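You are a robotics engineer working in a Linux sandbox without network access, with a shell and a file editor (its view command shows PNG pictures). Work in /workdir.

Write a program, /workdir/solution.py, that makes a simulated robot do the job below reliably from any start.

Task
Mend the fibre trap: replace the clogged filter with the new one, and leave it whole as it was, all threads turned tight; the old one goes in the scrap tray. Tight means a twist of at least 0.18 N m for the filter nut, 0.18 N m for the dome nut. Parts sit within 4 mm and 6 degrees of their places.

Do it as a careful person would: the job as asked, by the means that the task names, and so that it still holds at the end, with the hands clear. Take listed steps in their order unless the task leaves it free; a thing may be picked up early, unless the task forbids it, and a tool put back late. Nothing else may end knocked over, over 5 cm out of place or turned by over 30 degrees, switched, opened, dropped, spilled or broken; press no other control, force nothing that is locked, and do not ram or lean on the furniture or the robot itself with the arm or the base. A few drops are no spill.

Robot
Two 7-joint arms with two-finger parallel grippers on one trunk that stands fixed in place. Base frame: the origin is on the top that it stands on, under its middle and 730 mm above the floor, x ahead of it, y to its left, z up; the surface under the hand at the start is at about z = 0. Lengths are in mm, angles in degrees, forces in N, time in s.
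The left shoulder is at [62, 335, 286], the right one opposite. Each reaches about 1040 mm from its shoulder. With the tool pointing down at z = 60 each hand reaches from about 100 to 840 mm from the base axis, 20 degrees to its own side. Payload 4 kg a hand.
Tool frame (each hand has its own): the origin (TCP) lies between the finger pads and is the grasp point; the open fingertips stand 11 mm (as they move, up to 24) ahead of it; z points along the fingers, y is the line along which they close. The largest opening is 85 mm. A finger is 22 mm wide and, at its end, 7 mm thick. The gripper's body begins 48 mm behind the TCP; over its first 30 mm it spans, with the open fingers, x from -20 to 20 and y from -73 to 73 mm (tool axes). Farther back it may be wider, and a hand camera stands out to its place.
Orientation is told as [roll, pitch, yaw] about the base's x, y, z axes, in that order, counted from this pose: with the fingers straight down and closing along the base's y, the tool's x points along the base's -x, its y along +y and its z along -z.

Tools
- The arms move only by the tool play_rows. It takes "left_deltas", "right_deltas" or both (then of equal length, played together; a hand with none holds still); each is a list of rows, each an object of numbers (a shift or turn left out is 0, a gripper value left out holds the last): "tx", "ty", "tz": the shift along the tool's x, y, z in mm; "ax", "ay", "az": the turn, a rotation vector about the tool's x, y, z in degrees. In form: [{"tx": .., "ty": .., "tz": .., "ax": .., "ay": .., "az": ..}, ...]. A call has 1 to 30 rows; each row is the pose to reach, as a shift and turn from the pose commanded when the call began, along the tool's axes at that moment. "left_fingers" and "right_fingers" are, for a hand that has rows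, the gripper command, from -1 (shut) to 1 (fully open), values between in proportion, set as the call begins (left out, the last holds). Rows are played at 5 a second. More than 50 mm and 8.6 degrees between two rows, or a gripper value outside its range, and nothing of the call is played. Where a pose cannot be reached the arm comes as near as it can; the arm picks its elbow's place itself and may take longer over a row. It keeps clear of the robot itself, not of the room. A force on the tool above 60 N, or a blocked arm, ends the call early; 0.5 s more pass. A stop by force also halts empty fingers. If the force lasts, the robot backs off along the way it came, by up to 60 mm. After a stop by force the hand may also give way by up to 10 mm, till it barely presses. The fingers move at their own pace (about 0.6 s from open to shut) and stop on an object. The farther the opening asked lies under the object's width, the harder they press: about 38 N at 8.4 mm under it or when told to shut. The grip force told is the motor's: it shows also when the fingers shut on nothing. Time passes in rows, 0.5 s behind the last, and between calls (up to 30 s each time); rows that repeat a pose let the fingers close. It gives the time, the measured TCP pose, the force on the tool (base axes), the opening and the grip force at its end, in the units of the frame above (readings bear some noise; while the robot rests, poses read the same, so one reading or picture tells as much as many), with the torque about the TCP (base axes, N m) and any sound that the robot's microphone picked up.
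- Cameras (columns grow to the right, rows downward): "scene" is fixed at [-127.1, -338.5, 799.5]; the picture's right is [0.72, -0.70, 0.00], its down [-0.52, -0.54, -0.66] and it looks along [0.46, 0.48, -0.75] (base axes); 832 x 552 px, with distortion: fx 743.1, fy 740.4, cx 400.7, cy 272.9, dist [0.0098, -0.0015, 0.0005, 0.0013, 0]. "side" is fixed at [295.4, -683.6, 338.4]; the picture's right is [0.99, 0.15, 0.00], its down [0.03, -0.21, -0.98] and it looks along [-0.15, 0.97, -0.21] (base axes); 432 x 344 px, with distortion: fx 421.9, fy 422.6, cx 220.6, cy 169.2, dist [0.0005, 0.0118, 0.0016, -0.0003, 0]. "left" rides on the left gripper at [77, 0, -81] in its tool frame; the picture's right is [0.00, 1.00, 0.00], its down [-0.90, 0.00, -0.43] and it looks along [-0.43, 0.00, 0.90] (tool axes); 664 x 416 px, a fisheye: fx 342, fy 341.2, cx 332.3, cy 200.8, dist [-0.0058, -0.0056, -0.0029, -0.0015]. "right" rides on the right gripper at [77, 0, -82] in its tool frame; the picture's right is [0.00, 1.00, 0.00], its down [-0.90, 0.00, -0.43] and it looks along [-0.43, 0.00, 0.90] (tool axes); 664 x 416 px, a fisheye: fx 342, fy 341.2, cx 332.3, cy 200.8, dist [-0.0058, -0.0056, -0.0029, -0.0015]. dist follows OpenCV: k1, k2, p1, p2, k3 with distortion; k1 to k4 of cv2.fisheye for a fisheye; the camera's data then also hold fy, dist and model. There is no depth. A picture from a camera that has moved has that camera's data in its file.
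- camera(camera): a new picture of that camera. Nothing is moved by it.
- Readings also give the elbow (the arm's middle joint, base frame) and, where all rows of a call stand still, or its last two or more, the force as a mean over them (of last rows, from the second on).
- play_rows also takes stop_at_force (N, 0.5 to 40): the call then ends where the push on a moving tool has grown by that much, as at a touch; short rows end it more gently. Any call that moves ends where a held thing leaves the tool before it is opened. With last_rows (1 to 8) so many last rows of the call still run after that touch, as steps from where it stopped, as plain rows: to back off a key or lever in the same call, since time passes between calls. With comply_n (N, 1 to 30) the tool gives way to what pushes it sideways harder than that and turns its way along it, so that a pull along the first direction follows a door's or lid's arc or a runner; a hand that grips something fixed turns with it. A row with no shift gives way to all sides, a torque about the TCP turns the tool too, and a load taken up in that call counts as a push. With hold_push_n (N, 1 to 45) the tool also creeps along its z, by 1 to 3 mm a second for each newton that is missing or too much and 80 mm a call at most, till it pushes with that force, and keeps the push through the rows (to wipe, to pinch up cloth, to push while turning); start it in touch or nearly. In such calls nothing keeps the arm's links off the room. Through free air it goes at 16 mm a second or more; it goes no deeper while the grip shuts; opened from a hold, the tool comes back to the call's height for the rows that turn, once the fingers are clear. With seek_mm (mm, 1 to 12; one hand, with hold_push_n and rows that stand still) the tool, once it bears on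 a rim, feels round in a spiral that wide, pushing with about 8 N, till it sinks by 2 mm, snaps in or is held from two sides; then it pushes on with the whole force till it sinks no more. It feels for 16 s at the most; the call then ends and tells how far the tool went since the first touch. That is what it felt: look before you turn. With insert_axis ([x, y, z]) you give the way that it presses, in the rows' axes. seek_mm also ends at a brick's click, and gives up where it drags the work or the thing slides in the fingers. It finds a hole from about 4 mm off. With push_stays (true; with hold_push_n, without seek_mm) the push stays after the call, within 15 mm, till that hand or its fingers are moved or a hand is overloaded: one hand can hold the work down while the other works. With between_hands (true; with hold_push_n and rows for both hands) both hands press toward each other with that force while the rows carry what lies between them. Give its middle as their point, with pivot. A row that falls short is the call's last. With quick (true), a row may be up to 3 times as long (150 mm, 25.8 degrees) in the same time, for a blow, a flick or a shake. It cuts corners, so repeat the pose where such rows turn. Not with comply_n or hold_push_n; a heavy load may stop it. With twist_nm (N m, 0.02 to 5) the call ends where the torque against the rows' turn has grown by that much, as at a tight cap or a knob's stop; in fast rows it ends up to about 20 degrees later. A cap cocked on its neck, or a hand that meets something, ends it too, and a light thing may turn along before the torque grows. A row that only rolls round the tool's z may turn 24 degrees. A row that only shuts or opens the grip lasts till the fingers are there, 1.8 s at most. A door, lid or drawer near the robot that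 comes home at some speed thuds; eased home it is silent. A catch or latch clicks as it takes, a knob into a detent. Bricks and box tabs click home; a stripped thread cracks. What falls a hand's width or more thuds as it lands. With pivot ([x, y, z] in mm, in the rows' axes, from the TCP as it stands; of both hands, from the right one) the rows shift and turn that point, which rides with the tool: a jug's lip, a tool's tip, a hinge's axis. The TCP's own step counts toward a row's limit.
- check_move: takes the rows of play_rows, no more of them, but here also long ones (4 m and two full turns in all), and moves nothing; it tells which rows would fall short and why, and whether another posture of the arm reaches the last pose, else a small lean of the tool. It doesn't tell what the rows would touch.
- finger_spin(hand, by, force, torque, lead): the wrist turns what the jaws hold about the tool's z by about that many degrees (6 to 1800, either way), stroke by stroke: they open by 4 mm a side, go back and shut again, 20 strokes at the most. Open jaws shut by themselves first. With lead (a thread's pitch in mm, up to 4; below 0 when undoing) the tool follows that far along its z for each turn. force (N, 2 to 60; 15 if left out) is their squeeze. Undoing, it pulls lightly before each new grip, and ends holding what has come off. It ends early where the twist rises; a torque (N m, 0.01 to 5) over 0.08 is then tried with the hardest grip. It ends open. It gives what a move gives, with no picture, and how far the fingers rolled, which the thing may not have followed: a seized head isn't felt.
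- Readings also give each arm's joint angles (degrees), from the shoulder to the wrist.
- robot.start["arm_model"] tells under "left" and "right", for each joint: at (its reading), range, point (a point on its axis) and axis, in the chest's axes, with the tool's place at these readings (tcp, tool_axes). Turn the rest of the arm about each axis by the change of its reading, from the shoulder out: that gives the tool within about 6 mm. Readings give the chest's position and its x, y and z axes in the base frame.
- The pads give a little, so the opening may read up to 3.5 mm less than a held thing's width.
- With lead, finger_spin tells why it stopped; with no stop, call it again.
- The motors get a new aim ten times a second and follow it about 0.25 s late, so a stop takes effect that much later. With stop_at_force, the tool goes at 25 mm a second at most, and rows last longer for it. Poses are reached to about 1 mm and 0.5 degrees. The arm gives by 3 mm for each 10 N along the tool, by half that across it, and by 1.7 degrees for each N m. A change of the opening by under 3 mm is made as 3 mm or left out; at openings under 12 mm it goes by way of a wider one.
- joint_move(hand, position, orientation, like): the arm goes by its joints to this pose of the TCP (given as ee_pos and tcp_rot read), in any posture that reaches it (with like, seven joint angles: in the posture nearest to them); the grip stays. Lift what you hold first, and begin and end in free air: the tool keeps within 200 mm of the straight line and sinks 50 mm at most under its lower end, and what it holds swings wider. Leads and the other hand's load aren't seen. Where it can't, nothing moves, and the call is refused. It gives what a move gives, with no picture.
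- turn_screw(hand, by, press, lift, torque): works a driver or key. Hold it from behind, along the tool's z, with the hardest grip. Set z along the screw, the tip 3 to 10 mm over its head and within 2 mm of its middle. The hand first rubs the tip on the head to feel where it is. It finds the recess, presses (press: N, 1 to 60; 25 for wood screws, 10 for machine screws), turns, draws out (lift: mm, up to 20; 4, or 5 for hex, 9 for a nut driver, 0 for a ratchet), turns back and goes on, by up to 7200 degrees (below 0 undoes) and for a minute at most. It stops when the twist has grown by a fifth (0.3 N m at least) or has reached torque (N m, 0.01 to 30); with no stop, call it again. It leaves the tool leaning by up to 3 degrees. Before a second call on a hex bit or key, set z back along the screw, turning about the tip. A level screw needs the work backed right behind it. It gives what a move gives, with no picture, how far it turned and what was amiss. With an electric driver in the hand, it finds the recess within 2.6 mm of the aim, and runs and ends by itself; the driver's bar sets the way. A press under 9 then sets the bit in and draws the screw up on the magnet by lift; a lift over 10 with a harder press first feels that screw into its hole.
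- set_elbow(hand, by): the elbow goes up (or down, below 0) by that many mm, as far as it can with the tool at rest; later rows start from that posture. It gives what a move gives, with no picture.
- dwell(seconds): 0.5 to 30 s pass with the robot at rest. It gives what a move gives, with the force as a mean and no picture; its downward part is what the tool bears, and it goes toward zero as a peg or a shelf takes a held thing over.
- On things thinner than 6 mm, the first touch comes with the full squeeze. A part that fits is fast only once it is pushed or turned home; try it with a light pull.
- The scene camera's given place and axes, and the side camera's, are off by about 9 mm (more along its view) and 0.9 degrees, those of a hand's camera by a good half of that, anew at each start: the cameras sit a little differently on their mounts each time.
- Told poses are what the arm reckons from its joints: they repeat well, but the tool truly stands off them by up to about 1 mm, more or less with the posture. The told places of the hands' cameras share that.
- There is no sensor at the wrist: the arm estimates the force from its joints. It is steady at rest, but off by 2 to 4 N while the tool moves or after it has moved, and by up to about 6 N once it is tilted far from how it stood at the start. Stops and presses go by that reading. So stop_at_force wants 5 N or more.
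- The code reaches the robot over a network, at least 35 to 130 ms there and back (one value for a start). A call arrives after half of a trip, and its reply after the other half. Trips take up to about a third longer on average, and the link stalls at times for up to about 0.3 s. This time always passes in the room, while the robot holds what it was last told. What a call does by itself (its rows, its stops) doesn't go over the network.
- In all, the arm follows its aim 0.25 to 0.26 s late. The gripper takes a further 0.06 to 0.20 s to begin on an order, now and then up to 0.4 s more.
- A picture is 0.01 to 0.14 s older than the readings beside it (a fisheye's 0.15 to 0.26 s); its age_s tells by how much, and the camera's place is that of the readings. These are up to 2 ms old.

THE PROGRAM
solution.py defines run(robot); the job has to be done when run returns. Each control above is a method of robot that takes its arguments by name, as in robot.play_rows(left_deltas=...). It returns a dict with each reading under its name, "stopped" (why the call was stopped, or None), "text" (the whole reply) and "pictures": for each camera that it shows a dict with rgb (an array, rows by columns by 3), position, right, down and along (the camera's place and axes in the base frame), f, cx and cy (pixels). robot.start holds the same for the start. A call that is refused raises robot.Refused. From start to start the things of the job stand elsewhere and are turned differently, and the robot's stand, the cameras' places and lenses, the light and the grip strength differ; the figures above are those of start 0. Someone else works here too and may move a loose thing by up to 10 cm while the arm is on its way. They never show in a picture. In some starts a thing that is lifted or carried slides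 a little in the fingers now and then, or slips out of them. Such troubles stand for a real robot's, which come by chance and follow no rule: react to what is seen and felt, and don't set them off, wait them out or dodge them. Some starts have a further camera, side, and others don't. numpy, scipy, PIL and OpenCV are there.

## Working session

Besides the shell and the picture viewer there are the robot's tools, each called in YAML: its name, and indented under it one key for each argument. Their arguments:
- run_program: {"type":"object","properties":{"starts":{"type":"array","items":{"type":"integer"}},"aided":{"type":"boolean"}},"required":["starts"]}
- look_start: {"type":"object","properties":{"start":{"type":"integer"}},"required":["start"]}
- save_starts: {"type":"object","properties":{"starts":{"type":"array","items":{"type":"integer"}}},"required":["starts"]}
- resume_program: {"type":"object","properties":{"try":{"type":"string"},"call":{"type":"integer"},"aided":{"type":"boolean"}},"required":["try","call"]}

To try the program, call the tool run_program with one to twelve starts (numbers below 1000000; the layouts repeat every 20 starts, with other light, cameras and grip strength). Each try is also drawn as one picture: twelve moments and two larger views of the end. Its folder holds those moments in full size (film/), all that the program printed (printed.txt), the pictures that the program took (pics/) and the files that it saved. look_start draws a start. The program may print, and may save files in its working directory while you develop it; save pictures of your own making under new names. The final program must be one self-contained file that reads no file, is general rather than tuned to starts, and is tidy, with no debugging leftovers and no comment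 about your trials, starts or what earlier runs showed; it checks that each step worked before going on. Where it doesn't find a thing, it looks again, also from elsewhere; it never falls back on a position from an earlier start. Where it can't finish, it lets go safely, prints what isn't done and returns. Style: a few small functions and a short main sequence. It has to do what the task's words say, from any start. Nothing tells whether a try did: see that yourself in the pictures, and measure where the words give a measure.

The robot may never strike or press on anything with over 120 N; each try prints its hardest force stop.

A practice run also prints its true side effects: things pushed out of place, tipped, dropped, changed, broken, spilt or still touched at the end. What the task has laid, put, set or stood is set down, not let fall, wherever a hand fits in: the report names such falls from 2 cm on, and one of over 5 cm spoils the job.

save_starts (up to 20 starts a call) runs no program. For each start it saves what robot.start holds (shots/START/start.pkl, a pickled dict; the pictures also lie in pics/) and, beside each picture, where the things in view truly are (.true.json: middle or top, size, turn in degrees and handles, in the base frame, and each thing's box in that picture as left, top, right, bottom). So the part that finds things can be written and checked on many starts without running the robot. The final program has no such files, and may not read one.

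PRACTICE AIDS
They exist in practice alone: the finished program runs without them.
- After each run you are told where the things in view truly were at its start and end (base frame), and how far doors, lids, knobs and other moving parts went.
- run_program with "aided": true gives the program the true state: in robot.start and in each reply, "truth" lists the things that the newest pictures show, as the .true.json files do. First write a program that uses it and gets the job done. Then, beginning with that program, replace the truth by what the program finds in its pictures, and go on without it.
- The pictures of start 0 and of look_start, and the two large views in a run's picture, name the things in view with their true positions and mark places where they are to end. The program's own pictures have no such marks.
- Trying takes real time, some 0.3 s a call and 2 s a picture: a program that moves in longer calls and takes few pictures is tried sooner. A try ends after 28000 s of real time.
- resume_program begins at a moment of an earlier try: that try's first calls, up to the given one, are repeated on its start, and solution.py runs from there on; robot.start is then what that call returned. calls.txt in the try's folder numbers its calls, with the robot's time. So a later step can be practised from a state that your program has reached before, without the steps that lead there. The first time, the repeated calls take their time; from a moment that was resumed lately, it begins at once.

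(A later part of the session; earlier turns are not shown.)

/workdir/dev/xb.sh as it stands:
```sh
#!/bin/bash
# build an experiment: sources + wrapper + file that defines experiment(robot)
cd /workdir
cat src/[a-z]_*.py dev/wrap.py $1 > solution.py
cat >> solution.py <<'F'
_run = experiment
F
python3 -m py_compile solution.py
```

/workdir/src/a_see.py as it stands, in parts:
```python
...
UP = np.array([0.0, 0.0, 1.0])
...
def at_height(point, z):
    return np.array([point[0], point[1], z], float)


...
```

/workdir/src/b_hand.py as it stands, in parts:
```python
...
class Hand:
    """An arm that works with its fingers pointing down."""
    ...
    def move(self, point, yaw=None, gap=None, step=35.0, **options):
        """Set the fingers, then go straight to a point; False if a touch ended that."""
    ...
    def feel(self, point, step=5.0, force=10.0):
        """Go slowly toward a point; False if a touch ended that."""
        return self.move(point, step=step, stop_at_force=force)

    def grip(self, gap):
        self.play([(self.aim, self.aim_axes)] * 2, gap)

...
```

```bash
cd /workdir; cat src/c_job.py
```

```text
# ------------------------------------------------------------------ the bench

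TABLE = 520                 # the map of the table reaches this far from the trap
HIGH = 340.0                # a height of the TCP that clears everything on the table
# Upright cylinders as x, y, radius and the height of their top; for the hand, of their foot over the TCP.
TRAP_SHAPE = [(0, 0, 68, 161), (STUD, 0, 20, 70), (70, 28, 55, 8), (70, -28, 55, 8)]
HAND_SHAPE = [(0, 50, 27, 20), (-80, 28, 28, 60), (0, 0, 65, 100)]


@dataclass(eq=False)
class Part:
    name: str
    kind: Kind
    mark: int = 2           # it belongs on the left stud, the right one or the rod
    loose: bool = False     # it is out of the trap
    place: np.ndarray = None
    yaw: float = 0.0

    @property
    def shape(self):
        return [(0, 0, self.kind.radius, self.kind.height)] + [(STUD, 0, 18, 6)] * (self.kind is DOME)

    @property
    def yaws(self):
        """The turns at which it may look different."""
        return self.yaw + np.arange(-90, 90, {DOME: 2, TRAY: 10}[self.kind]) if self.kind in (DOME, TRAY) else [0.0]


def cylinders(shape, place, yaw):
    """A shape that is alike at both ends, set down at a place: centre, radius and top of each cylinder."""
    return [(place + spin(yaw) @ [x, y, 0] * end, radius, place[2] + top)
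            for x, y, radius, top in shape for end in ((1, -1) if x else (1,))]


class Bench:
    """What is known of the table and the things on it, and the hand that is at work there."""

    def __init__(self, robot):
        self.hands = [Hand(robot, "left"), Hand(robot, "right")]
        self.hand = None
        self.centre, self.ears = np.array([260.0, 0.0, 0.0]), 90.0
        self.open_table = None      # map of how far each point lies from anything that is no part of the job
        self.dome_room = []         # kept free while the dome is on the trap
        self.old_filter = Part("clogged filter", OLD_FILTER)
        self.new_filter = Part("new filter", NEW_FILTER, loose=True)
        self.tray = Part("scrap tray", TRAY, loose=True)
        self.dome = Part("dome", DOME)
        self.covers = [Part("left dome nut", DOME_NUT, 0), Part("right dome nut", DOME_NUT, 1), self.dome,
                       Part("filter nut", FILTER_NUT), Part("lid", LID), Part("sleeve", SLEEVE)]

    def others(self, part):
        return [p for p in (self.tray, self.new_filter, self.old_filter, *self.covers)
                if p is not part and p.loose and p.place is not None]

    def room(self, points):
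        """How far points lie from anything on the table that is no part of the job."""
        x, y, _ = np.clip(points - self.centre + TABLE, 0, 2 * TABLE).astype(int).T
        return self.open_table[y, x]

    def spots(self, tray=None):
        """Where a part might be stood: on the near side of the table, or in the tray."""
        if tray:
            offsets = 3 * grid(8).reshape(-1, 3)
            return at_height(tray.place, 4) + offsets[norm(offsets, axis=1) < 25]
        return np.array(list(product(np.arange(70, self.centre[0] + 75, 10),
                                     self.centre[1] + np.arange(-330, 331, 10), [0])))

    def seat(self, hand, part):
        return at_height(hand.marks[part.mark], part.kind.seat)

    def facing(self, hand, part):
        """A hand's yaw for a part in the trap: its camera over a stud and clear of the dome."""
        if part.kind is DOME_NUT:
            return self.ears + 180 * (part.mark == 0)
        middle = hand.middle(self.centre)
        return middle + wrap(self.ears + 90 * (part.kind is DOME) - middle, 180)


def use(bench, hand):
    """Let this hand work, with the other one at rest."""
    if hand is not bench.hand:
        withdraw(bench)
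        bench.hand = hand
        hand.swing(at_height(bench.centre, HIGH), hand.middle(bench.centre))
    return hand


def withdraw(bench):
    hand = bench.hand
    if hand:
        hand.move(at_height(hand.aim, HIGH))
        hand.move(at_height(bench.centre, HIGH))
        hand.rest()
        bench.hand = None


def travel(bench, hand, place, yaw):
    """Go and hover over a place. Far ways lead by the trap, where there is room to turn the hand."""
    use(bench, hand)
    height = max(215.0, hand.load.kind.hold + 140 if hand.load else 0)
    near = apart(place, hand.aim) < 130 and abs(wrap(yaw - hand.aim_yaw)) < 10
    for goal in [place] if near else [bench.centre, place]:
        z = height if bench.room(np.linspace(hand.aim, goal, 30)).min() > 15 else height + 130
        for point in (at_height(hand.aim, z), at_height(goal, z)):
            if norm(point - hand.aim) > 3:
                hand.move(point)
        if goal is bench.centre and abs(hand.swivel) > 40 and not hand.load:
            hand.move(at_height(goal, HIGH))
            hand.swing(hand.aim, yaw)
        hand.move(at_height(goal, z), yaw)
    hand.move(at_height(place, height))


def crowding(bench, part, places, yaw, obstacles):
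    """For each place, a figure that grows as the part and the hand on it come near anything else."""
    kind = part.kind
    shape = [(x, y * side, radius, kind.hold + foot) for side in (-1, 1)
             for x, y, radius, foot in HAND_SHAPE + [(0, kind.width / 2 + 14, 14, -FINGERS)]]
    shape += [(*centre[:2], radius, 0) for centre, radius, _ in cylinders(part.shape, 0 * UP, 90)]
    gaps = []
    for x, y, radius, foot in shape:
        centres = places + spin(yaw) @ [x, y, 0]
        gaps.append(bench.room(centres) - radius)
        gaps += [apart(centres, centre) - radius - size for centre, size, top in obstacles if top > foot - 15]
    return np.exp(-np.array(gaps) / 12).sum(0)


def choose(bench, part, hands, places, yaws=range(0, 360, 15), ignore=None):
    """Of these hands, places and yaws, those that leave a part the most room."""
    obstacles = cylinders(TRAP_SHAPE, bench.centre, bench.ears)
    obstacles += [(axis, 75, math.inf) for axis in (0 * UP, *(hand.shoulder for hand in bench.hands))]
    obstacles += [c for p in bench.others(part) if p is not ignore for c in cylinders(p.shape, p.place, p.yaw)]
    obstacles += bench.dome_room if part.kind is DOME_NUT else []
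    aside, options = apart(places, places.mean(0)), []
    for hand, yaw in product(hands, yaws):
        out = apart(places, hand.shoulder)
        margin = np.minimum(out - NEAREST, hand.farthest(215) - out)
        wrist = np.maximum(abs(wrap(yaw - hand.middle(places))),
                           abs(hand.wound(places, yaw) - hand.middle(bench.centre)))
        cost = (crowding(bench, part, places, yaw, obstacles) + np.exp(-margin / 25) + 0.05 * (wrist / 90) ** 2
                + 0.3 * (aside / (aside.max() + 1)) ** 2 + 0.1 * (hand is not bench.hand))
        cost[(margin < 0) | (wrist > 140)] = math.inf
        options.append((cost.min(), hand, places[cost.argmin()], yaw))
    cost, *choice = min(options, key=lambda option: option[0])
    require(cost < math.inf, "it is out of reach")
    return choice


# ------------------------------------------------------------------ finding

def tour(bench):
    """Pictures of the table from above, from one place after another."""
    for y, turn in product((0, -170, 170), (-90, 90)):
        point = at_height(bench.centre + [-30, y, 0], HIGH + 40)
        hand = use(bench, bench.hands[y > 0])
        hand.move(at_height(hand.aim, point[2]))
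        hand.move(point, hand.middle(point) + turn)
        yield hand.look()


def locate(bench, part, views, reach, least=0.5):
    """Take a part's place from the best of its sightings near the last known one; False if there is none."""
    near = bench.centre if part.place is None else part.place
    taken = [p for p in bench.others(part) if TRAY not in (p.kind, part.kind)]
    found = [seen for view in views for seen in sightings(view, part.kind, near, reach, part.yaws, 1 + (reach > 20))
             if seen.quality > least
             and all(apart(seen.place, p.place) > p.kind.radius + part.kind.radius - 4 for p in taken)]
    if found:
        best = max(found, key=lambda seen: seen.quality)
        part.place, part.yaw = best.place, best.yaw
    return bool(found)


def search(bench, part):
    require(any(locate(bench, part, [view], 400, 0.6) for view in tour(bench)), f"the {part.name} is not to be seen")


def watch(bench, hand):
    """Look whether the loose things still stand where they did; True if one has been moved."""
    view, moved = hand.look(), False
    for part in bench.others(hand.load):
        before = part.place
        if apart(before, hand.pos) < 300 and sight(view, part.kind, before, 8, [part.yaw]).quality < 0.35:
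            locate(bench, part, [view], 115, 0.65)
            moved |= apart(part.place, before) > 10
    return moved


def look_round(bench, hand, marks):
    """Pictures of the trap from all sides, which also put the hand's camera right."""
    use(bench, hand)
    middle, views = hand.middle(bench.centre), []
    for z, turn, side in zip(4 * [320] + 4 * [220], (-120, -40, 40, 120, 120, 40, -40, -120), 4 * (-65, 65)):
        hand.move(at_height(bench.centre + side * along(middle + 90), z), middle + turn)
        views.append(hand.look())
    hand.mount, marks = calibrate(views, marks)
    hand.marks = np.array([*marks[:2], marks[:2].mean(0)])
    return views


def survey(bench):
    """Find the trap, the tray, the new filter and the free room on the table."""
    if not bench.hand:
        for hand in bench.hands:
            hand.rest()
    marks = next((m for m in (find_marks(view, bench.centre) for view in tour(bench)) if m is not None), None)
    require(marks is not None, "the trap is not to be seen")
    bench.centre = at_height(marks[2], 0)
    views = [view for hand in bench.hands for view in look_round(bench, hand, marks)]
    left, right, rod = np.mean([hand.marks for hand in bench.hands], axis=0)
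    bench.centre, bench.ears = at_height(rod, 0), bearing(left - right)
    for part in (bench.tray, bench.new_filter):
        if not locate(bench, part, views[:4] + views[8:12], 400, 0.6):
            search(bench, part)
    bare = np.any([bare_table(view, bench.centre, TABLE) for view in views], axis=0)
    known = [c for p in bench.others(None) for c in cylinders(p.shape, p.place, p.yaw)]
    for centre, radius, _ in known + cylinders(TRAP_SHAPE, bench.centre, bench.ears):
        bare |= apart(bench.centre + grid(TABLE), centre) < radius + 25
    bench.open_table = distances(distances(~bare) < 12) - 12
    _, place, yaw = choose(bench, bench.dome, bench.hands, bench.spots())
    bench.dome_room = cylinders(bench.dome.shape, place, yaw + 90)


def approach(bench, part):
    """Hover over a loose thing that has just been seen there; gives the hand."""
    for _ in range(4):
        yaws = (part.yaw - 90, part.yaw + 90) if part.kind is DOME else range(0, 360, 15)
        hand, place, yaw = choose(bench, part, bench.hands, bench.spots(part) if part is bench.tray else part.place[None], yaws)
        before = part.place
        travel(bench, hand, place, yaw)
        if watch(bench, hand):
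            continue
        if not locate(bench, part, [hand.look()], 115):
            search(bench, part)
        elif apart(part.place, before) < 15:
            return hand
    raise Trouble(f"the {part.name} does not stay where it is")


def confirm(hand, part, place, tolerance):
    """See that a part stands at a place, and note where exactly."""
    seen = sight(hand.look(), part.kind, place, 8, part.yaws)
    require(seen.quality > 0.35 and apart(seen.place, place) < tolerance, f"the {part.name} is not where it should be")
    part.place, part.yaw = seen.place, seen.yaw


def check_load(hand):
    """See that the part is still in the fingers, and how it hangs there."""
    kind, view = hand.load.kind, hand.look()
    seen = sight(view, kind, hand.held, 12, hand.yaw + hand.skew + (np.arange(-8, 9) if kind is DOME else np.zeros(1)))
    require(seen.quality > 0.3 and hand.gap > kind.width - 6, "it slipped out of the fingers")
    hand.hang, hand.skew = (seen.place - hand.pos) @ hand.axes, seen.yaw - hand.yaw


# ------------------------------------------------------------------ handling

def lower(hand, z, step=5.0, force=10.0):
    """Lower the held part, or else the TCP, to a height; False if it touches something before."""
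    return hand.feel(hand.aim + (z - (hand.held if hand.load else hand.pos)[2]) * UP, step, force)


def straddle(hand, part):
    """From above, bring the open fingers down round a part."""
    kind = part.kind
    hand.move(at_height(part.place, hand.aim[2]), gap=kind.width + 14)
    require(lower(hand, part.place[2] + kind.height + FINGERS + 8), "something is in the hand's way")
    confirm(hand, part, part.place, 7)
    yaw = hand.aim_yaw + wrap(part.yaw + 90 - hand.aim_yaw, 180) * (kind is DOME)
    hand.settle(part.place, yaw)
    require(lower(hand, part.place[2] + kind.hold, 3), "something is in the fingers' way")
    hand.settle(part.place, yaw)


def lift(hand, part):
    """Grip the part between the fingers and raise it."""
    kind = part.kind
    hand.grip(kind.squeeze)
    require(abs(hand.gap - kind.width) < 5, f"the fingers have missed the {part.name}")
    hand.hang, hand.skew = (part.place - hand.pos) @ hand.axes, part.yaw - hand.yaw
    hand.load = part
    require(lower(hand, max(kind.entry, part.place[2]) + 10 if not part.loose else 25, 4, 15), f"the {part.name} sticks")
    part.loose = True
    check_load(hand)


def let_go(hand):
    """Open the fingers and raise them just clear of the part."""
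    part, hand.load = hand.load, None
    part.place, part.yaw = hand.held, hand.yaw + hand.skew
    hand.grip(part.kind.width + 14)
    hand.move(hand.aim + (part.kind.height + FINGERS + 12 - part.kind.hold) * UP, step=10)


def set_down(bench, hand, tray=None):
    """Stand the held part on a free spot of the table, or in the tray."""
    part = hand.load
    for _ in range(3):
        _, place, yaw = choose(bench, part, [hand], bench.spots(tray), ignore=tray)
        travel(bench, hand, place, yaw)
        if not watch(bench, hand):
            break
    check_load(hand)
    hand.settle(place, yaw)
    require(lower(hand, place[2] + 12), "something is in the way")
    lower(hand, place[2] - 3, 1.5, 7)
    require(hand.held[2] < place[2] + 4, "something is in the way")
    let_go(hand)
    confirm(hand, part, at_height(part.place, place[2]), 8)


def insert(bench, hand):
    """Put the held part on its seat in the trap; a nut goes as far as its thread."""
    part, kind = hand.load, hand.load.kind
    seat = bench.seat(hand, part) + kind.thread * UP
    travel(bench, hand, seat, bench.ears - hand.skew if kind is DOME else bench.facing(hand, part))
    check_load(hand)
    yaw = bearing(hand.marks[0] - hand.marks[1]) - hand.skew if kind is DOME else hand.aim_yaw
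    hand.settle(seat, yaw)
    lower(hand, kind.entry + 5)
    hand.settle(seat, yaw)
    lower(hand, seat[2] - 3, 1.5, 7)
    for _ in range(2):
        if hand.held[2] > seat[2] + 2.5:
            hand.seek()
            lower(hand, seat[2] - 3, 1.5, 7)
    require(hand.held[2] < seat[2] + 2.5, f"the {part.name} does not go on")
    let_go(hand)
    part.loose = False
    confirm(hand, part, seat, 3)


def wrench_hand(bench, part):
    """The hand whose wrist has the most play at a part in the trap."""
    return min(bench.hands, key=lambda hand: abs(wrap(bench.facing(hand, part) - hand.middle(bench.centre))))


def stroke_angle(nut):
    """How far a nut can be turned in one go with the hand clear of the dome."""
    return 60.0 if nut.kind is DOME_NUT else 120.0


def unscrew(hand, nut):
    """Turn the nut between the fingers, stroke by stroke, till a light pull raises it."""
    kind, angle = nut.kind, stroke_angle(nut)
    middle = hand.aim_yaw
    for turns in np.arange(angle, 360 * (kind.thread / PITCH + 3), angle) / 360:
        grasp = nut.place + (kind.hold + min(turns * PITCH, kind.thread)) * UP
        hand.move(grasp, middle - angle / 2, gap=kind.width + 14)
        hand.move(grasp, middle + angle / 2, gap=0)
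        require(abs(hand.gap - kind.width) < 5, f"the fingers have missed the {nut.name}")
        if turns > 1 and turns * 360 % 120 < 1:
            z = hand.pos[2]
            hand.move(grasp + 4 * UP, step=2)
            if hand.pos[2] - z > 2.3:
                hand.move(hand.aim, middle)
                nut.place = at_height(hand.pos, hand.pos[2] - kind.hold)
                return
    raise Trouble(f"the {nut.name} does not come off")


def turn_nut(hand, nut, angle, squeeze):
    """One stroke clockwise. Gives the twist at its end, by how the torque drops as the fingers open."""
    grasp, middle = at_height(nut.place, nut.kind.seat + nut.kind.hold), hand.aim_yaw
    hand.move(grasp, middle + angle)
    hand.move(grasp, middle, gap=squeeze)
    require(abs(hand.gap - nut.kind.width) < 5, f"the fingers have missed the {nut.name}")
    hand.grip(squeeze)
    twist = hand.twist
    hand.grip(nut.kind.width + 14)
    return twist - hand.twist


def tighten(bench, nut):
    """Run a nut down with a grip that slips before the thread can suffer, then draw it tight."""
    hand, kind, angle = wrench_hand(bench, nut), nut.kind, stroke_angle(nut)
    travel(bench, hand, nut.place, bench.facing(hand, nut) - angle / 2)
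    straddle(hand, nut)
    lower(hand, kind.seat + kind.hold, 3)
    strokes = range(int(360 * (kind.thread / PITCH + 3) / angle))
    require(any(turn_nut(hand, nut, angle, kind.width - 4) > 0.12 for _ in strokes), f"the {nut.name} does not take")
    require(any(turn_nut(hand, nut, 12, 0) > 0.3 for _ in range(20)), f"the {nut.name} does not get tight")
    hand.move(hand.aim + 25 * UP, step=10)
    confirm(hand, nut, bench.seat(hand, nut), 2)


# ------------------------------------------------------------------ the job

def take_out(bench, hand, part):
    part.place, part.yaw = bench.seat(hand, part), bench.ears
    travel(bench, hand, part.place, bench.facing(hand, part))
    straddle(hand, part)
    if part.kind.thread:
        unscrew(hand, part)
    lift(hand, part)


def remove(bench, part):
    """Take a part off the trap and stand it aside."""
    if not part.loose:
        hands = [wrench_hand(bench, part)] if part.kind is DOME_NUT else bench.hands
        hand = choose(bench, part, hands, bench.spots())[0]
        take_out(bench, hand, part)
        set_down(bench, hand)


def scrap(bench, part):
    """Take the clogged filter out and stand it in the tray."""
    approach(bench, bench.tray)
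    hand = choose(bench, part, bench.hands, bench.spots(bench.tray), ignore=bench.tray)[0]
    take_out(bench, hand, part)
    set_down(bench, hand, bench.tray)


def refit(bench, part):
    """Put a part on the trap, and tighten it if it is a nut."""
    if part.loose:
        hand = approach(bench, part)
        straddle(hand, part)
        lift(hand, part)
        insert(bench, hand)
    if part.kind.thread:
        tighten(bench, part)


def recover(bench):
    """After a mishap, free the hand and raise it."""
    hand = bench.hand
    if hand and hand.load:
        part = hand.load
        try:
            check_load(hand)
        except Trouble:
            part.place, hand.load = at_height(hand.pos, 0), None
        else:
            require(lower(hand, 130, 4, 15), f"the {part.name} sticks")
            set_down(bench, hand)
    if hand:
        hand.grip(hand.gap + 10 if hand.gap < 70 else hand.gap)
        hand.move(at_height(hand.aim, max(hand.aim[2], 215)), step=15)


def attempt(bench, step, *part):
    """Do a step, with fresh tries after a mishap; False if it can't be done."""
    for _ in range(3):
        try:
            step(bench, *part)
            return True
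        except Trouble as trouble:
            print(f"{step.__name__}: {trouble}")
            recover(bench)
    return False


def run(robot):
    bench = Bench(robot)
    steps = [(survey,), *((remove, part) for part in bench.covers), (scrap, bench.old_filter),
             *((refit, part) for part in (bench.new_filter, *reversed(bench.covers)))]
    while steps and attempt(bench, *steps[0]):
        steps.pop(0)
    withdraw(bench)
    print("Not done:" if steps else "The trap is mended.", *(f"{s[0].__name__} {s[-1].name}" for s in steps if s[1:]))
```

```bash
cd /workdir; ls runs/020_start26 runs/020_start26/pics | head -60; cat runs/020_start26/printed.txt | cut -c1-300; cat dev/y1.py; cat runs/019_start26/printed.txt | cut -c1-300; cat shots/0/pics/000_scene.true.json 2>/dev/null | head -100
```

```text
runs/020_start26:
calls.txt
film
film.png
log.txt
pics
printed.txt
solution.py

runs/020_start26/pics:
562_right.json
562_right.png
564_right.json
564_right.png
566_right.json
566_right.png
570_right.json
570_right.png
573_right.json
573_right.png
576_right.json
576_right.png
579_right.json
579_right.png
585_right.json
585_right.png
588_right.json
588_right.png
591_right.json
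591_right.png
594_right.json
594_right.png
597_right.json
597_right.png
600_right.json
600_right.png
603_right.json
603_right.png
grip 58.0 ('filter l', [238.0, -70.0], 85.0, -90.0, 0) ('foam sle', [238.0, -70.0], 16.0, -90.0, 0)
up ('filter l', [238.0, -70.0], 210.0, -85.0, 0) ('foam sle', [237.0, -70.0], 16.0, -90.0, 0)
far 57.6 ('filter l', [201.0, 230.0], 211.0, -130.0, 0) ('foam sle', [237.0, -70.0], 16.0, -90.0, 0)
down [200.1 230.6  83.8] ('filter l', [201.0, 231.0], 70.0, -130.0, 0) ('foam sle', [237.0, -70.0], 16.0, -90.0, 0)
free ('filter l', [207.0, 230.0], 0.0, -127.0, 0) ('foam sle', [237.0, -70.0], 16.0, -90.0, 0)
grip 0.0 ('filter l', [207.0, 230.0], 0.0, -127.0, 0) ('foam sle', [237.0, -70.0], 16.0, -90.0, 0)
back ('filter l', [207.0, 230.0], 0.0, -127.0, 0) ('foam sle', [237.0, -70.0], 16.0, -90.0, 0)
in [-0.1  0.  20.7] ('filter l', [207.0, 230.0], 0.0, -127.0, 0) ('foam sle', [237.0, -70.0], 16.0, -90.0, 0)
free ('filter l', [207.0, 230.0], 0.0, -127.0, 0) ('foam sle', [237.0, -70.0], 16.0, -90.0, 0)
boss up ('filter l', [207.0, 230.0], 0.0, -127.0, 0) ('foam sle', [237.0, -70.0], 16.0, -90.0, 0)
twist 10 ('filter l', [207.0, 230.0], 0.0, -127.0, 0) ('foam sle', [237.0, -70.0], 16.0, -90.0, 0)
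boss up ('filter l', [207.0, 230.0], 0.0, -127.0, 0) ('foam sle', [237.0, -70.0], 16.0, -90.0, 0)
twist 20 ('filter l', [207.0, 230.0], 0.0, -127.0, 0) ('foam sle', [237.0, -70.0], 16.0, -90.0, 0)
boss up ('filter l', [207.0, 230.0], 0.0, -127.0, 0) ('foam sle', [237.0, -70.0], 16.0, -90.0, 0)
calls 47 t 1158.8 cpu 1
def sl(robot, tag):
    robot.camera(camera='right')
    T = {t['name']: t for t in robot.truth}
    print(tag, *[(n[:8], T[n]['foot_top_z'][0], T[n]['yaw']) for n in ('filter lid', 'foam sleeve', 'clogged filter') if n in T])
def experiment(robot):
    robot.start = robot.dwell(seconds=0.5)
    h = Hand(robot, 'right'); p = h.pos.copy()
    sl(robot, 'start')
    h.move(p + 10*UP, step=3); sl(robot, 'up')
    for k in range(3): robot.dwell(seconds=20); sl(robot, 'wait')
    h.feel(p - 4*UP, 1.5, 6); sl(robot, 'pressed'); print(h.pos - p)
    h.move(p + 10*UP, step=3); sl(robot, 'up')
    h.feel(p - 4*UP, 1.5, 6); sl(robot, 'pressed')
    h.move(h.aim, -70); sl(robot, 'twisted'); h.move(h.aim, -90); sl(robot, 'twisted')
    h.move(p + 10*UP, step=3); sl(robot, 'up')
    h.feel(p - 8*UP, 1.5, 15); sl(robot, 'pressed'); print(h.pos - p)
    h.move(h.aim, -40); sl(robot, 'twisted'); h.move(h.aim, -90); sl(robot, 'twisted')
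    h.move(p + 10*UP, step=3); sl(robot, 'up')
    h.move(p + 32*UP, step=3); sl(robot, 'up')
    for d in (3, 6, 9, 12):
        h.feel(p + [d, 0, 32], 1, 8); sl(robot, 'side')
start ('filter l', 85.0, -90.0) ('foam sle', 16.0, -90.0)
up ('filter l', 95.0, -90.0) ('foam sle', 26.0, -90.0)
wait ('filter l', 95.0, -90.0) ('foam sle', 26.0, -90.0)
wait ('filter l', 95.0, -90.0) ('foam sle', 25.0, -90.0)
wait ('filter l', 95.0, -90.0) ('foam sle', 25.0, -90.0)
pressed ('filter l', 85.0, -90.0) ('foam sle', 16.0, -90.0)
[-0.3 -0.3  0. ]
up ('filter l', 95.0, -90.0) ('foam sle', 26.0, -90.0)
pressed ('filter l', 85.0, -90.0) ('foam sle', 16.0, -90.0)
twisted ('filter l', 85.0, -70.0) ('foam sle', 16.0, -70.0)
twisted ('filter l', 85.0, -90.0) ('foam sle', 16.0, -90.0)
up ('filter l', 94.0, -90.0) ('foam sle', 25.0, -90.0)
pressed ('filter l', 85.0, -90.0) ('foam sle', 16.0, -90.0)
[-0.1  0.   0. ]
twisted ('filter l', 85.0, -40.0) ('foam sle', 16.0, -40.0)
twisted ('filter l', 85.0, -90.0) ('foam sle', 16.0, -90.0)
up ('filter l', 94.0, -90.0) ('foam sle', 25.0, -90.0)
up ('filter l', 117.0, -90.0) ('foam sle', 48.0, -90.0) ('clogged ', 14.0, -79.0)
side ('filter l', 117.0, -90.0) ('foam sle', 48.0, -90.0) ('clogged ', 14.0, -78.0)
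side ('filter l', 116.0, -90.0) ('foam sle', 47.0, -90.0) ('clogged ', 14.0, -78.0)
side ('filter l', 116.0, -90.0) ('foam sle', 44.0, -90.0) ('clogged ', 14.0, -78.0)
side ('filter l', 116.0, -90.0) ('foam sle', 42.0, -90.0) ('clogged ', 13.0, -78.0)
calls 40 t 1192.7 cpu 1
{"time_s": 0.0, "things": [{"name": "new filter", "centre": [295.0, -162.0, 34.0], "size": [44.0, 44.0, 68.0], "yaw": 53.0, "tilt": 0, "foot_top_z": [0.0, 68.0], "box": [521, 396, 568, 459]}, {"name": "foam sleeve", "centre": [237.0, 30.0, 51.0], "size": [57.0, 57.0, 69.0], "yaw": -90.0, "tilt": 0, "foot_top_z": [16.0, 85.0], "box": [370, 338, 417, 378]}, {"name": "filter lid", "centre": [237.0, 30.0, 92.0], "size": [58.0, 58.0, 13.0], "yaw": -90.0, "tilt": 0, "foot_top_z": [85.0, 98.0], "box": [369, 314, 418, 352]}, {"name": "trap dome", "centre": [237.0, 30.0, 106.0], "size": [202.0, 112.0, 111.0], "yaw": -90.0, "tilt": 0, "foot_top_z": [50.0, 161.0], "box": [332, 280, 460, 407]}, {"name": "filter nut", "centre": [237.0, 30.0, 105.0], "size": [28.0, 28.0, 14.0], "yaw": -90.0, "tilt": 0, "foot_top_z": [98.0, 112.0], "box": [382, 317, 406, 333]}, {"name": "dome nut", "centre": [237.0, 118.0, 63.0], "size": [26.0, 26.0, 14.0], "yaw": -90.0, "tilt": 0, "foot_top_z": [56.0, 70.0], "box": [335, 291, 356, 311]}, {"name": "dome nut", "centre": [237.0, -58.0, 63.0], "size": [26.0, 26.0, 14.0], "yaw": -90.0, "tilt": 0, "foot_top_z": [56.0, 70.0], "box": [435, 375, 457, 398]}, {"name": "scrap tray", "top": [336.0, 334.0, 4.0], "size": [124.0, 104.0], "yaw": -105.0}, {"name": "fibre trap leaflet", "centre": [483.0, -1.0, 133.0], "size": [420.0, 193.0, 265.0], "yaw": -90.0, "tilt": 0, "foot_top_z": [0.0, 265.0], "box": [383, 44, 764, 405]}, {"name": "scrap tray", "centre": [336.0, 334.0, 15.0], "size": [130.0,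 110.0, 30.0], "yaw": -105.0, "tilt": 0, "foot_top_z": [0.0, 30.0], "box": [252, 165, 352, 250]}, {"name": "clamp bar", "centre": [247.0, -327.0, 21.0], "size": [170.0, 18.0, 5.0], "yaw": 0.0, "tilt": 0, "foot_top_z": [18.0, 23.0], "box": [629, 547, 644, 560]}]}
```

View /workdir/start0/pics/000_scene.png

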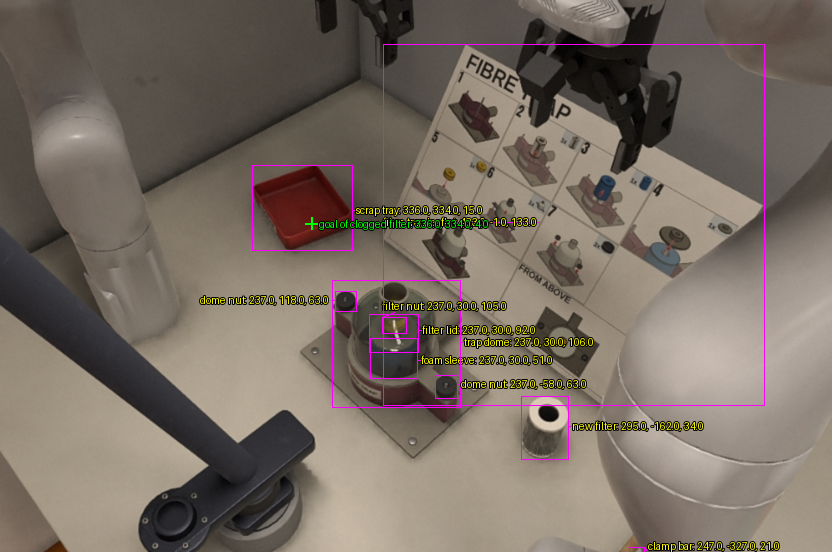

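```bash
cd /workdir; cat > dev/y3.py <<'E'
def sl(robot, tag):
    robot.camera(camera='right')
    T = {t['name']: t for t in robot.truth}
    print(tag, *[(n[:8], T[n]['centre'][:2], T[n]['foot_top_z'][0], T[n]['yaw'], T[n]['tilt']) for n in ('filter lid', 'foam sleeve') if n in T])
def experiment(robot):
    robot.start = robot.dwell(seconds=0.5)
    h = Hand(robot, 'right'); p = h.pos.copy()
    h.grip(72); print(h.feel(at_height(p, 68), 3, 8), h.pos); sl(robot, 'low')
    h.grip(54); sl(robot, 'grip %s' % h.gap)
    h.grip(72); h.move(p, step=5); sl(robot, 'free')
    h.grip(0); h.move(p + 10*UP, step=3); sl(robot, 'boss up'); h.move(p, step=3)
    h.grip(72); h.feel(at_height(p, 68), 3, 8); h.grip(54)
    print(h.feel(at_height(p, 150), 4, 15)); sl(robot, 'up %s' % h.gap)
    h.move(at_height(p, 225))
    h.move(np.array([200., 230, 225]), -135); sl(robot, 'far %s' % h.gap)
    h.feel(np.array([200., 230, 62])); h.feel(np.array([200., 230, 50]), 1.5, 7); sl(robot, 'down %s' % h.pos)
    h.grip(72); h.move(at_height(h.aim, 98.5), step=10); sl(robot, 'free')
    h.grip(0); h.move(h.aim + 10*UP, step=3); sl(robot, 'boss up')
E
dev/xb.sh dev/y3.py
```

```text
(no output)
```

resume_program:
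  try: "018_start26"
  call: 502
  aided: true

```text
start 26: the program ran to its end; ended at 1150 s after 32 calls; force stops 0; side effects: ft disc is still touched; picture: runs/021_start26/film.png
truly, at the start (base frame, mm): new filter middle [62.0, -156.0, 34.0], turned -102.0 degrees; foam sleeve middle [237.0, -70.0, 51.0], turned -90.0 degrees; filter lid middle [237.0, -70.0, 92.0], turned -90.0 degrees; trap dome middle [237.0, -70.0, 106.0], turned -90.0 degrees; filter nut middle [237.0, -70.0, 105.0], turned -90.0 degrees; dome nut middle [237.0, 18.0, 63.0], turned -90.0 degrees; dome nut middle [237.0, -158.0, 63.0], turned -90.0 degrees; scrap tray top [322.0, 246.0, 4.0], turned -67.0 degrees; fibre trap leaflet middle [510.0, -71.0, 133.0], turned -89.0 degrees; scrap tray middle [322.0, 246.0, 15.0], turned -67.0 degrees; clamp bar middle [247.0, -427.0, 21.0], turned 0.0 degrees; clamp bar middle [247.0, -475.0, 21.0], turned 0.0 degrees; heating strip middle [247.0, -520.0, 19.0], turned 0.0 degrees; strip holder middle [247.0, -493.0, 9.0], turned -90.0 degrees; insulating bar middle [247.0, -562.0, 25.0], turned 0.0 degrees
truly, at the end (base frame, mm): new filter middle [62.0, -156.0, 34.0], turned -102.0 degrees; foam sleeve middle [201.0, 230.0, 44.0], turned -131.0 degrees; filter lid middle [201.0, 230.0, 85.0], turned -131.0 degrees; trap dome middle [148.0, 141.0, 56.0], turned -15.0 degrees; filter nut middle [220.0, -269.0, 7.0], turned 84.0 degrees; dome nut middle [310.0, 100.0, 7.0], turned -7.0 degrees; dome nut middle [290.0, -250.0, 7.0], turned 25.0 degrees; clogged filter middle [237.0, -69.0, 48.0], turned -90.0 degrees; scrap tray top [322.0, 246.0, 4.0], turned -67.0 degrees; scrap tray middle [322.0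, 246.0, 15.0], turned -67.0 degrees; fibre trap leaflet middle [510.0, -71.0, 133.0], turned -89.0 degrees
True [237.4 -70.2  68.5]
low ('filter l', [238.0, -70.0], 85.0, -90.0, 0) ('foam sle', [237.0, -70.0], 16.0, -90.0, 0)
grip 57.2 ('filter l', [237.0, -70.0], 85.0, -90.0, 0) ('foam sle', [237.0, -70.0], 16.0, -90.0, 0)
free ('filter l', [237.0, -70.0], 85.0, -90.0, 0) ('foam sle', [237.0, -70.0], 16.0, -90.0, 0)
boss up ('filter l', [238.0, -70.0], 94.0, -90.0, 0) ('foam sle', [237.0, -70.0], 25.0, -90.0, 0)
True
up 56.8 ('filter l', [238.0, -70.0], 167.0, -89.0, 1) ('foam sle', [238.0, -69.0], 98.0, -88.0, 1)
far 56.8 ('filter l', [201.0, 231.0], 243.0, -134.0, 1) ('foam sle', [201.0, 231.0], 174.0, -133.0, 1)
down [200.1 230.1  51.7] ('filter l', [201.0, 230.0], 69.0, -133.0, 0) ('foam sle', [201.0, 231.0], 0.0, -130.0, 0)
free ('filter l', [206.0, 226.0], 69.0, -132.0, 0) ('foam sle', [203.0, 228.0], 0.0, -132.0, 0)
boss up ('filter l', [201.0, 230.0], 79.0, -131.0, 0) ('foam sle', [201.0, 230.0], 10.0, -131.0, 0)
calls 32 t 1150.2 cpu 1
```

```bash
cd /workdir; ls runs/021_start26/pics | grep png | tr '\n' ' '; cat dev/mont.py; cut -c1-260 runs/021_start26/log.txt | grep -v "truth \(new\|scrap\|fibre\|dome\|trap\|filter nut\)"
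```

```text
561_right.png 563_right.png 566_right.png 569_right.png 576_right.png 579_right.png 583_right.png 586_right.png 589_right.png import sys
from PIL import Image, ImageDraw
def mont(files,out,cols=2,scale=1.0,rot=0,crop=None):
    ims=[]
    for f in files:
        im=Image.open(f).convert('RGB')
        if crop: im=im.crop(crop)
        if rot: im=im.rotate(rot,expand=True)
        im=im.resize((int(im.width*scale),int(im.height*scale)),Image.LANCZOS)
        ImageDraw.Draw(im).text((4,4),'/'.join(f.split('/')[-3:]).replace('/pics',''),fill=(255,255,0))
        ims.append(im)
    W=max(i.width for i in ims);H=max(i.height for i in ims)
    o=Image.new('RGB',(W*cols,H*((len(ims)+cols-1)//cols)))
    for i,im in enumerate(ims): o.paste(im,((i%cols)*W,(i//cols)*H))
    o.save(out)
if __name__=='__main__':
    import argparse
    a=argparse.ArgumentParser(); a.add_argument('files',nargs='+'); a.add_argument('-o',default='dev/m.png'); a.add_argument('-c',type=int,default=2); a.add_argument('-s',type=float,default=1); a.add_argument('-r',type=int,default=0); a.add_argument('-k',type=int,nargs=4)
    x=a.parse_args(); mont(x.files,x.o,x.c,x.s,x.r,x.k)
      truth foam sleeve [237.0, -70.0, 50.0] yaw -90.0 tilt 0 [16.0, 85.0]
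      truth filter lid [238.0, -70.0, 91.0] yaw -90.0 tilt 0 [85.0, 98.0]
      truth clamp bar [247.0, -427.0, 21.0] yaw 0.0 tilt 0 [18.0, 23.0]
      truth clamp bar [247.0, -475.0, 21.0] yaw 0.0 tilt 0 [18.0, 23.0]
      truth strip holder [247.0, -493.0, 9.0] yaw -90.0 tilt 0 [0.0, 18.0]
#2 t1104.8 R 2x[0.0, 0.0, 0.0, 0.0] {'gap': 72.0} -> [237.6, -70.2, 114.2] [0.0, -0.1, -90.0] F[1.2, 1.5, 1.5] Tz 0.15 gap 72.0/0.1 j[-17, 126, 23]
      truth foam sleeve [237.0, -70.0, 51.0] yaw -90.0 tilt 0 [16.0, 85.0]
      truth filter lid [238.0, -70.0, 92.0] yaw -90.0 tilt 0 [85.0, 98.0]
#3 t1108.5 R 16x[0.1, 0.0, 46.2, 0.0] {'stop_at_force': 8} -> [237.4, -70.2, 68.5] [0.0, -0.1, -90.0] F[0.3, 0.7, 1.4] Tz 0.23 gap 72.0/0.3 j[-13, 129, 19]
#4 camera right
#5 t1109.7 R 2x[0.0, 0.0, 0.0, 0.0] {'gap': 54.0} -> [237.4, -70.3, 68.5] [0.0, -0.1, -90.0] F[0.3, 0.8, 1.5] Tz 0.23 gap 57.2/8.5 j[-13, 129, 19]
      truth filter lid [237.0, -70.0, 92.0] yaw -90.0 tilt 0 [85.0, 98.0]
#6 camera right
#7 t1110.9 R 2x[0.0, 0.0, 0.0, 0.0] {'gap': 72.0} -> [237.3, -70.3, 68.4] [-0.1, -0.1, -90.0] F[0.2, 0.7, 1.4] Tz 0.23 gap 72.8/0.1 j[-13, 129, 19]
#8 t1113.5 R 10x[0.0, 0.3, -45.7, 0.0]  -> [237.7, -69.7, 114.7] [0.0, -0.1, -90.0] F[0.3, 0.9, 0.8] Tz -0.04 gap 72.8/0.0 j[-17, 125, 23]
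#9 camera right
#10 t1115.1 R 2x[0.0, 0.0, 0.0, 0.0] {'gap': 0.0} -> [237.6, -69.7, 114.3] [-0.1, -0.1, -90.0] F[0.2, 0.6, 0.9] Tz 0.04 gap 24.0/33.8 j[-17, 125, 23]
      truth foam sleeve [237.0, -70.0, 50.0] yaw -91.0 tilt 0 [16.0, 85.0]
      truth filter lid [238.0, -70.0, 91.0] yaw -91.0 tilt 0 [85.0, 98.0]
#11 t1116.5 R 4x[-0.5, 0.0, -9.5, 0.0]  -> [237.5, -70.5, 123.7] [-0.1, 0.1, -90.0] F[-3.9, 2.5, 1.2] Tz -0.06 gap 24.0/33.8 j[-18, 125, 24]
      truth foam sleeve [237.0, -70.0, 60.0] yaw -90.0 tilt 0 [25.0, 94.0]
      truth filter lid [238.0, -70.0, 101.0] yaw -90.0 tilt 0 [94.0, 107.0]
#12 camera right
#13 t1117.9 R 4x[0.0, 0.0, 10.0, 0.0]  -> [237.5, -70.3, 114.4] [-0.1, 0.2, -90.0] F[-2.3, 3.8, 0.8] Tz 0.09 gap 24.0/33.4 j[-17, 126, 23]
      truth filter lid [237.0, -70.0, 91.0] yaw -90.0 tilt 0 [85.0, 98.0]
#14 t1119.2 R 2x[0.0, 0.0, 0.0, 0.0] {'gap': 72.0} -> [238.2, -70.6, 113.3] [-0.1, 0.2, -90.0] F[1.1, 0.7, 0.0] Tz 0.11 gap 72.4/0.0 j[-17, 126, 23]
#15 t1123.0 R 16x[0.0, 0.0, 46.2, 0.0] {'stop_at_force': 8} -> [238.0, -70.9, 67.6] [-0.2, 0.2, -90.0] F[-0.6, 3.0, 1.5] Tz 0.25 gap 72.0/0.0 j[-14, 129, 19]
#16 t1124.3 R 2x[0.0, 0.0, 0.0, 0.0] {'gap': 54.0} -> [237.4, -70.7, 67.5] [-0.1, 0.2, -90.0] F[-2.7, 2.4, 1.1] Tz 0.11 gap 56.8/7.5 j[-14, 129, 19]
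      truth foam sleeve [237.0, -69.0, 51.0] yaw -88.0 tilt 0 [16.0, 85.0]
      truth filter lid [238.0, -70.0, 92.0] yaw -89.0 tilt 0 [85.0, 98.0]
#17 t1128.9 R 20x[0.7, -0.3, -78.5, 0.0] {'stop_at_force': 15} -> [237.8, -69.8, 145.9] [-0.1, 0.3, -90.1] F[1.0, 1.0, 1.5] Tz 0.03 gap 56.8/7.7 j[-19, 123, 26]
      truth foam sleeve [238.0, -68.0, 129.0] yaw -88.0 tilt 1 [94.0, 164.0]
      truth filter lid [238.0, -69.0, 170.0] yaw -89.0 tilt 1 [163.0, 177.0]
#18 t1129.6 R 1x[-0.4, -0.1, -4.1, 0.0] {'stop_at_force': 15} -> [237.5, -70.4, 150.3] [-0.1, 0.2, -90.1] F[1.9, 0.4, 0.6] Tz 0.08 gap 56.8/8.1 j[-20, 123, 26]
      truth foam sleeve [238.0, -69.0, 133.0] yaw -88.0 tilt 1 [98.0, 168.0]
      truth filter lid [238.0, -70.0, 174.0] yaw -89.0 tilt 1 [167.0, 181.0]
#19 camera right
      truth clogged filter [237.0, -69.0, 48.0] yaw -90.0 tilt 0 [14.0, 82.0]
#20 t1130.8 R 3x[0.0, 0.0, -75.0, 0.0]  -> [238.0, -70.9, 225.1] [0.0, 0.3, -90.0] F[-0.6, 1.3, 0.7] Tz 0.15 gap 56.8/7.7 j[-21, 115, 31]
      truth foam sleeve [238.0, -69.0, 208.0] yaw -88.0 tilt 1 [173.0, 243.0]
      truth filter lid [238.0, -70.0, 249.0] yaw -89.0 tilt 1 [242.0, 256.0]
#21 t1133.9 R 9x[300.9, -38.0, 0.1, 45.0]  -> [200.3, 230.2, 225.6] [-0.3, 0.0, -135.2] F[-0.5, 0.4, 1.3] Tz -0.07 gap 56.8/8.1 j[-10, 62, -35]
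      truth foam sleeve [201.0, 231.0, 209.0] yaw -133.0 tilt 1 [174.0, 244.0]
      truth filter lid [201.0, 231.0, 250.0] yaw -134.0 tilt 1 [243.0, 257.0]
#22 camera right
#23 t1139.2 R 20x[-0.2, -0.0, 99.2, 0.0] {'stop_at_force': 10.0} -> [200.4, 230.0, 126.2] [-0.3, 0.0, -135.2] F[1.5, 0.4, 2.6] Tz 0.08 gap 56.8/8.2 j[-10, 72, -36]
      truth foam sleeve [202.0, 231.0, 109.0] yaw -133.0 tilt 1 [75.0, 144.0]
      truth filter lid [202.0, 230.0, 150.0] yaw -134.0 tilt 1 [144.0, 157.0]
#24 t1142.4 R 13x[-0.3, -0.3, 64.2, 0.0] {'stop_at_force': 10.0} -> [199.8, 230.5, 61.9] [-0.2, -0.1, -135.2] F[0.7, 0.1, -0.3] Tz 0.15 gap 56.8/7.9 j[-9, 75, -37]
      truth foam sleeve [201.0, 231.0, 45.0] yaw -133.0 tilt 1 [10.0, 80.0]
      truth filter lid [201.0, 231.0, 86.0] yaw -134.0 tilt 1 [79.0, 93.0]
#25 t1144.5 R 8x[-0.2, 0.5, 11.9, 0.0] {'stop_at_force': 7} -> [200.1, 230.1, 51.7] [-0.3, 0.0, -135.2] F[0.2, 1.4, 2.8] Tz 0.16 gap 56.8/7.2 j[-9, 76, -37]
      truth foam sleeve [201.0, 231.0, 35.0] yaw -130.0 tilt 0 [0.0, 69.0]
      truth filter lid [201.0, 230.0, 76.0] yaw -133.0 tilt 0 [69.0, 83.0]
#26 camera right
#27 t1145.8 R 2x[0.0, 0.0, 0.0, 0.0] {'gap': 72.0} -> [199.9, 230.0, 50.6] [-0.3, 0.0, -135.2] F[0.7, 0.7, 0.5] Tz 0.02 gap 72.4/0.0 j[-9, 76, -37]
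      truth foam sleeve [200.0, 231.0, 35.0] yaw -133.0 tilt 0 [0.0, 69.0]
      truth filter lid [206.0, 225.0, 77.0] yaw -133.0 tilt 4 [68.0, 86.0]
#28 t1147.5 R 5x[0.0, 0.0, -48.5, 0.0]  -> [199.8, 229.9, 98.8] [-0.3, 0.0, -135.2] F[0.2, 1.3, 1.1] Tz -0.14 gap 72.4/0.0 j[-9, 74, -36]
      truth foam sleeve [203.0, 228.0, 35.0] yaw -132.0 tilt 0 [0.0, 69.0]
      truth filter lid [206.0, 226.0, 76.0] yaw -132.0 tilt 0 [69.0, 82.0]
#29 camera right
#30 t1148.9 R 2x[0.0, 0.0, 0.0, 0.0] {'gap': 0.0} -> [199.8, 230.1, 98.9] [-0.3, 0.0, -135.2] F[0.1, 1.4, 1.2] Tz -0.14 gap 24.0/33.6 j[-9, 74, -36]
      truth foam sleeve [201.0, 231.0, 34.0] yaw -131.0 tilt 0 [0.0, 69.0]
      truth filter lid [201.0, 231.0, 75.0] yaw -131.0 tilt 0 [69.0, 82.0]
#31 t1150.2 R 4x[0.0, 0.0, -10.0, 0.0]  -> [199.7, 229.7, 108.9] [-0.3, 0.0, -135.2] F[1.6, 1.5, 0.2] Tz -0.09 gap 24.0/33.4 j[-10, 73, -36]
      truth foam sleeve [201.0, 230.0, 44.0] yaw -131.0 tilt 0 [10.0, 79.0]
      truth filter lid [201.0, 230.0, 85.0] yaw -131.0 tilt 0 [79.0, 92.0]
#32 camera right
```

```bash
cd /workdir; cat > dev/y4.py <<'E'
def sl(robot, tag):
    robot.camera(camera='right')
    T = {t['name']: t for t in robot.truth}
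    print(tag, *[(n[:8], T[n]['centre'][:2], T[n]['foot_top_z'][0], T[n]['yaw'], T[n]['tilt']) for n in ('filter lid', 'foam sleeve') if n in T])
def experiment(robot):
    robot.start = robot.dwell(seconds=0.5)
    h = Hand(robot, 'right'); p = h.pos.copy()
    for step in (5, 10, 20, 20, 4):
        h.move(p + 19.9*UP, step=step); sl(robot, 'up %d' % step); h.move(p, step=4)
E
dev/xb.sh dev/y4.py
```

```text
(no output)
```

resume_program:
  try: "018_start26"
  call: 502
  aided: true

```text
start 26: the program ran to its end; ended at 1117 s after 16 calls; force stops 0; side effects: ft disc is still touched; picture: runs/022_start26/film.png
truly, at the start (base frame, mm): new filter middle [62.0, -156.0, 34.0], turned -102.0 degrees; foam sleeve middle [237.0, -70.0, 51.0], turned -90.0 degrees; filter lid middle [237.0, -70.0, 92.0], turned -90.0 degrees; trap dome middle [237.0, -70.0, 106.0], turned -90.0 degrees; filter nut middle [237.0, -70.0, 105.0], turned -90.0 degrees; dome nut middle [237.0, 18.0, 63.0], turned -90.0 degrees; dome nut middle [237.0, -158.0, 63.0], turned -90.0 degrees; scrap tray top [322.0, 246.0, 4.0], turned -67.0 degrees; fibre trap leaflet middle [510.0, -71.0, 133.0], turned -89.0 degrees; scrap tray middle [322.0, 246.0, 15.0], turned -67.0 degrees; clamp bar middle [247.0, -427.0, 21.0], turned 0.0 degrees; clamp bar middle [247.0, -475.0, 21.0], turned 0.0 degrees; heating strip middle [247.0, -520.0, 19.0], turned 0.0 degrees; strip holder middle [247.0, -493.0, 9.0], turned -90.0 degrees; insulating bar middle [247.0, -562.0, 25.0], turned 0.0 degrees
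truly, at the end (base frame, mm): new filter middle [62.0, -156.0, 34.0], turned -102.0 degrees; foam sleeve middle [237.0, -70.0, 62.0], turned -90.0 degrees; filter lid middle [238.0, -70.0, 103.0], turned -90.0 degrees; trap dome middle [148.0, 141.0, 56.0], turned -15.0 degrees; filter nut middle [220.0, -269.0, 7.0], turned 84.0 degrees; dome nut middle [310.0, 100.0, 7.0], turned -7.0 degrees; dome nut middle [290.0, -250.0, 7.0], turned 25.0 degrees; scrap tray top [322.0, 246.0, 4.0], turned -67.0 degrees; fibre trap leaflet middle [510.0, -71.0, 133.0], turned -89.0 degrees; scrap tray middle [322.0, 246.0, 15.0], turned -67.0 degrees; clamp bar middle [247.0, -427.0, 21.0], turned 0.0 degrees; clamp bar middle [247.0, -475.0, 21.0], turned 0.0 degrees; strip holder middle [247.0, -493.0, 9.0], turned -90.0 degrees
up 5 ('filter l', [238.0, -70.0], 105.0, -90.0, 0) ('foam sle', [238.0, -70.0], 36.0, -90.0, 0)
up 10 ('filter l', [238.0, -70.0], 107.0, -90.0, 0) ('foam sle', [237.0, -70.0], 38.0, -90.0, 0)
up 20 ('filter l', [238.0, -70.0], 106.0, -90.0, 0) ('foam sle', [237.0, -70.0], 37.0, -90.0, 0)
up 20 ('filter l', [238.0, -70.0], 107.0, -90.0, 0) ('foam sle', [237.0, -70.0], 37.0, -90.0, 0)
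up 4 ('filter l', [238.0, -70.0], 106.0, -90.0, 0) ('foam sle', [237.0, -70.0], 37.0, -90.0, 0)
calls 16 t 1116.8 cpu 0
```

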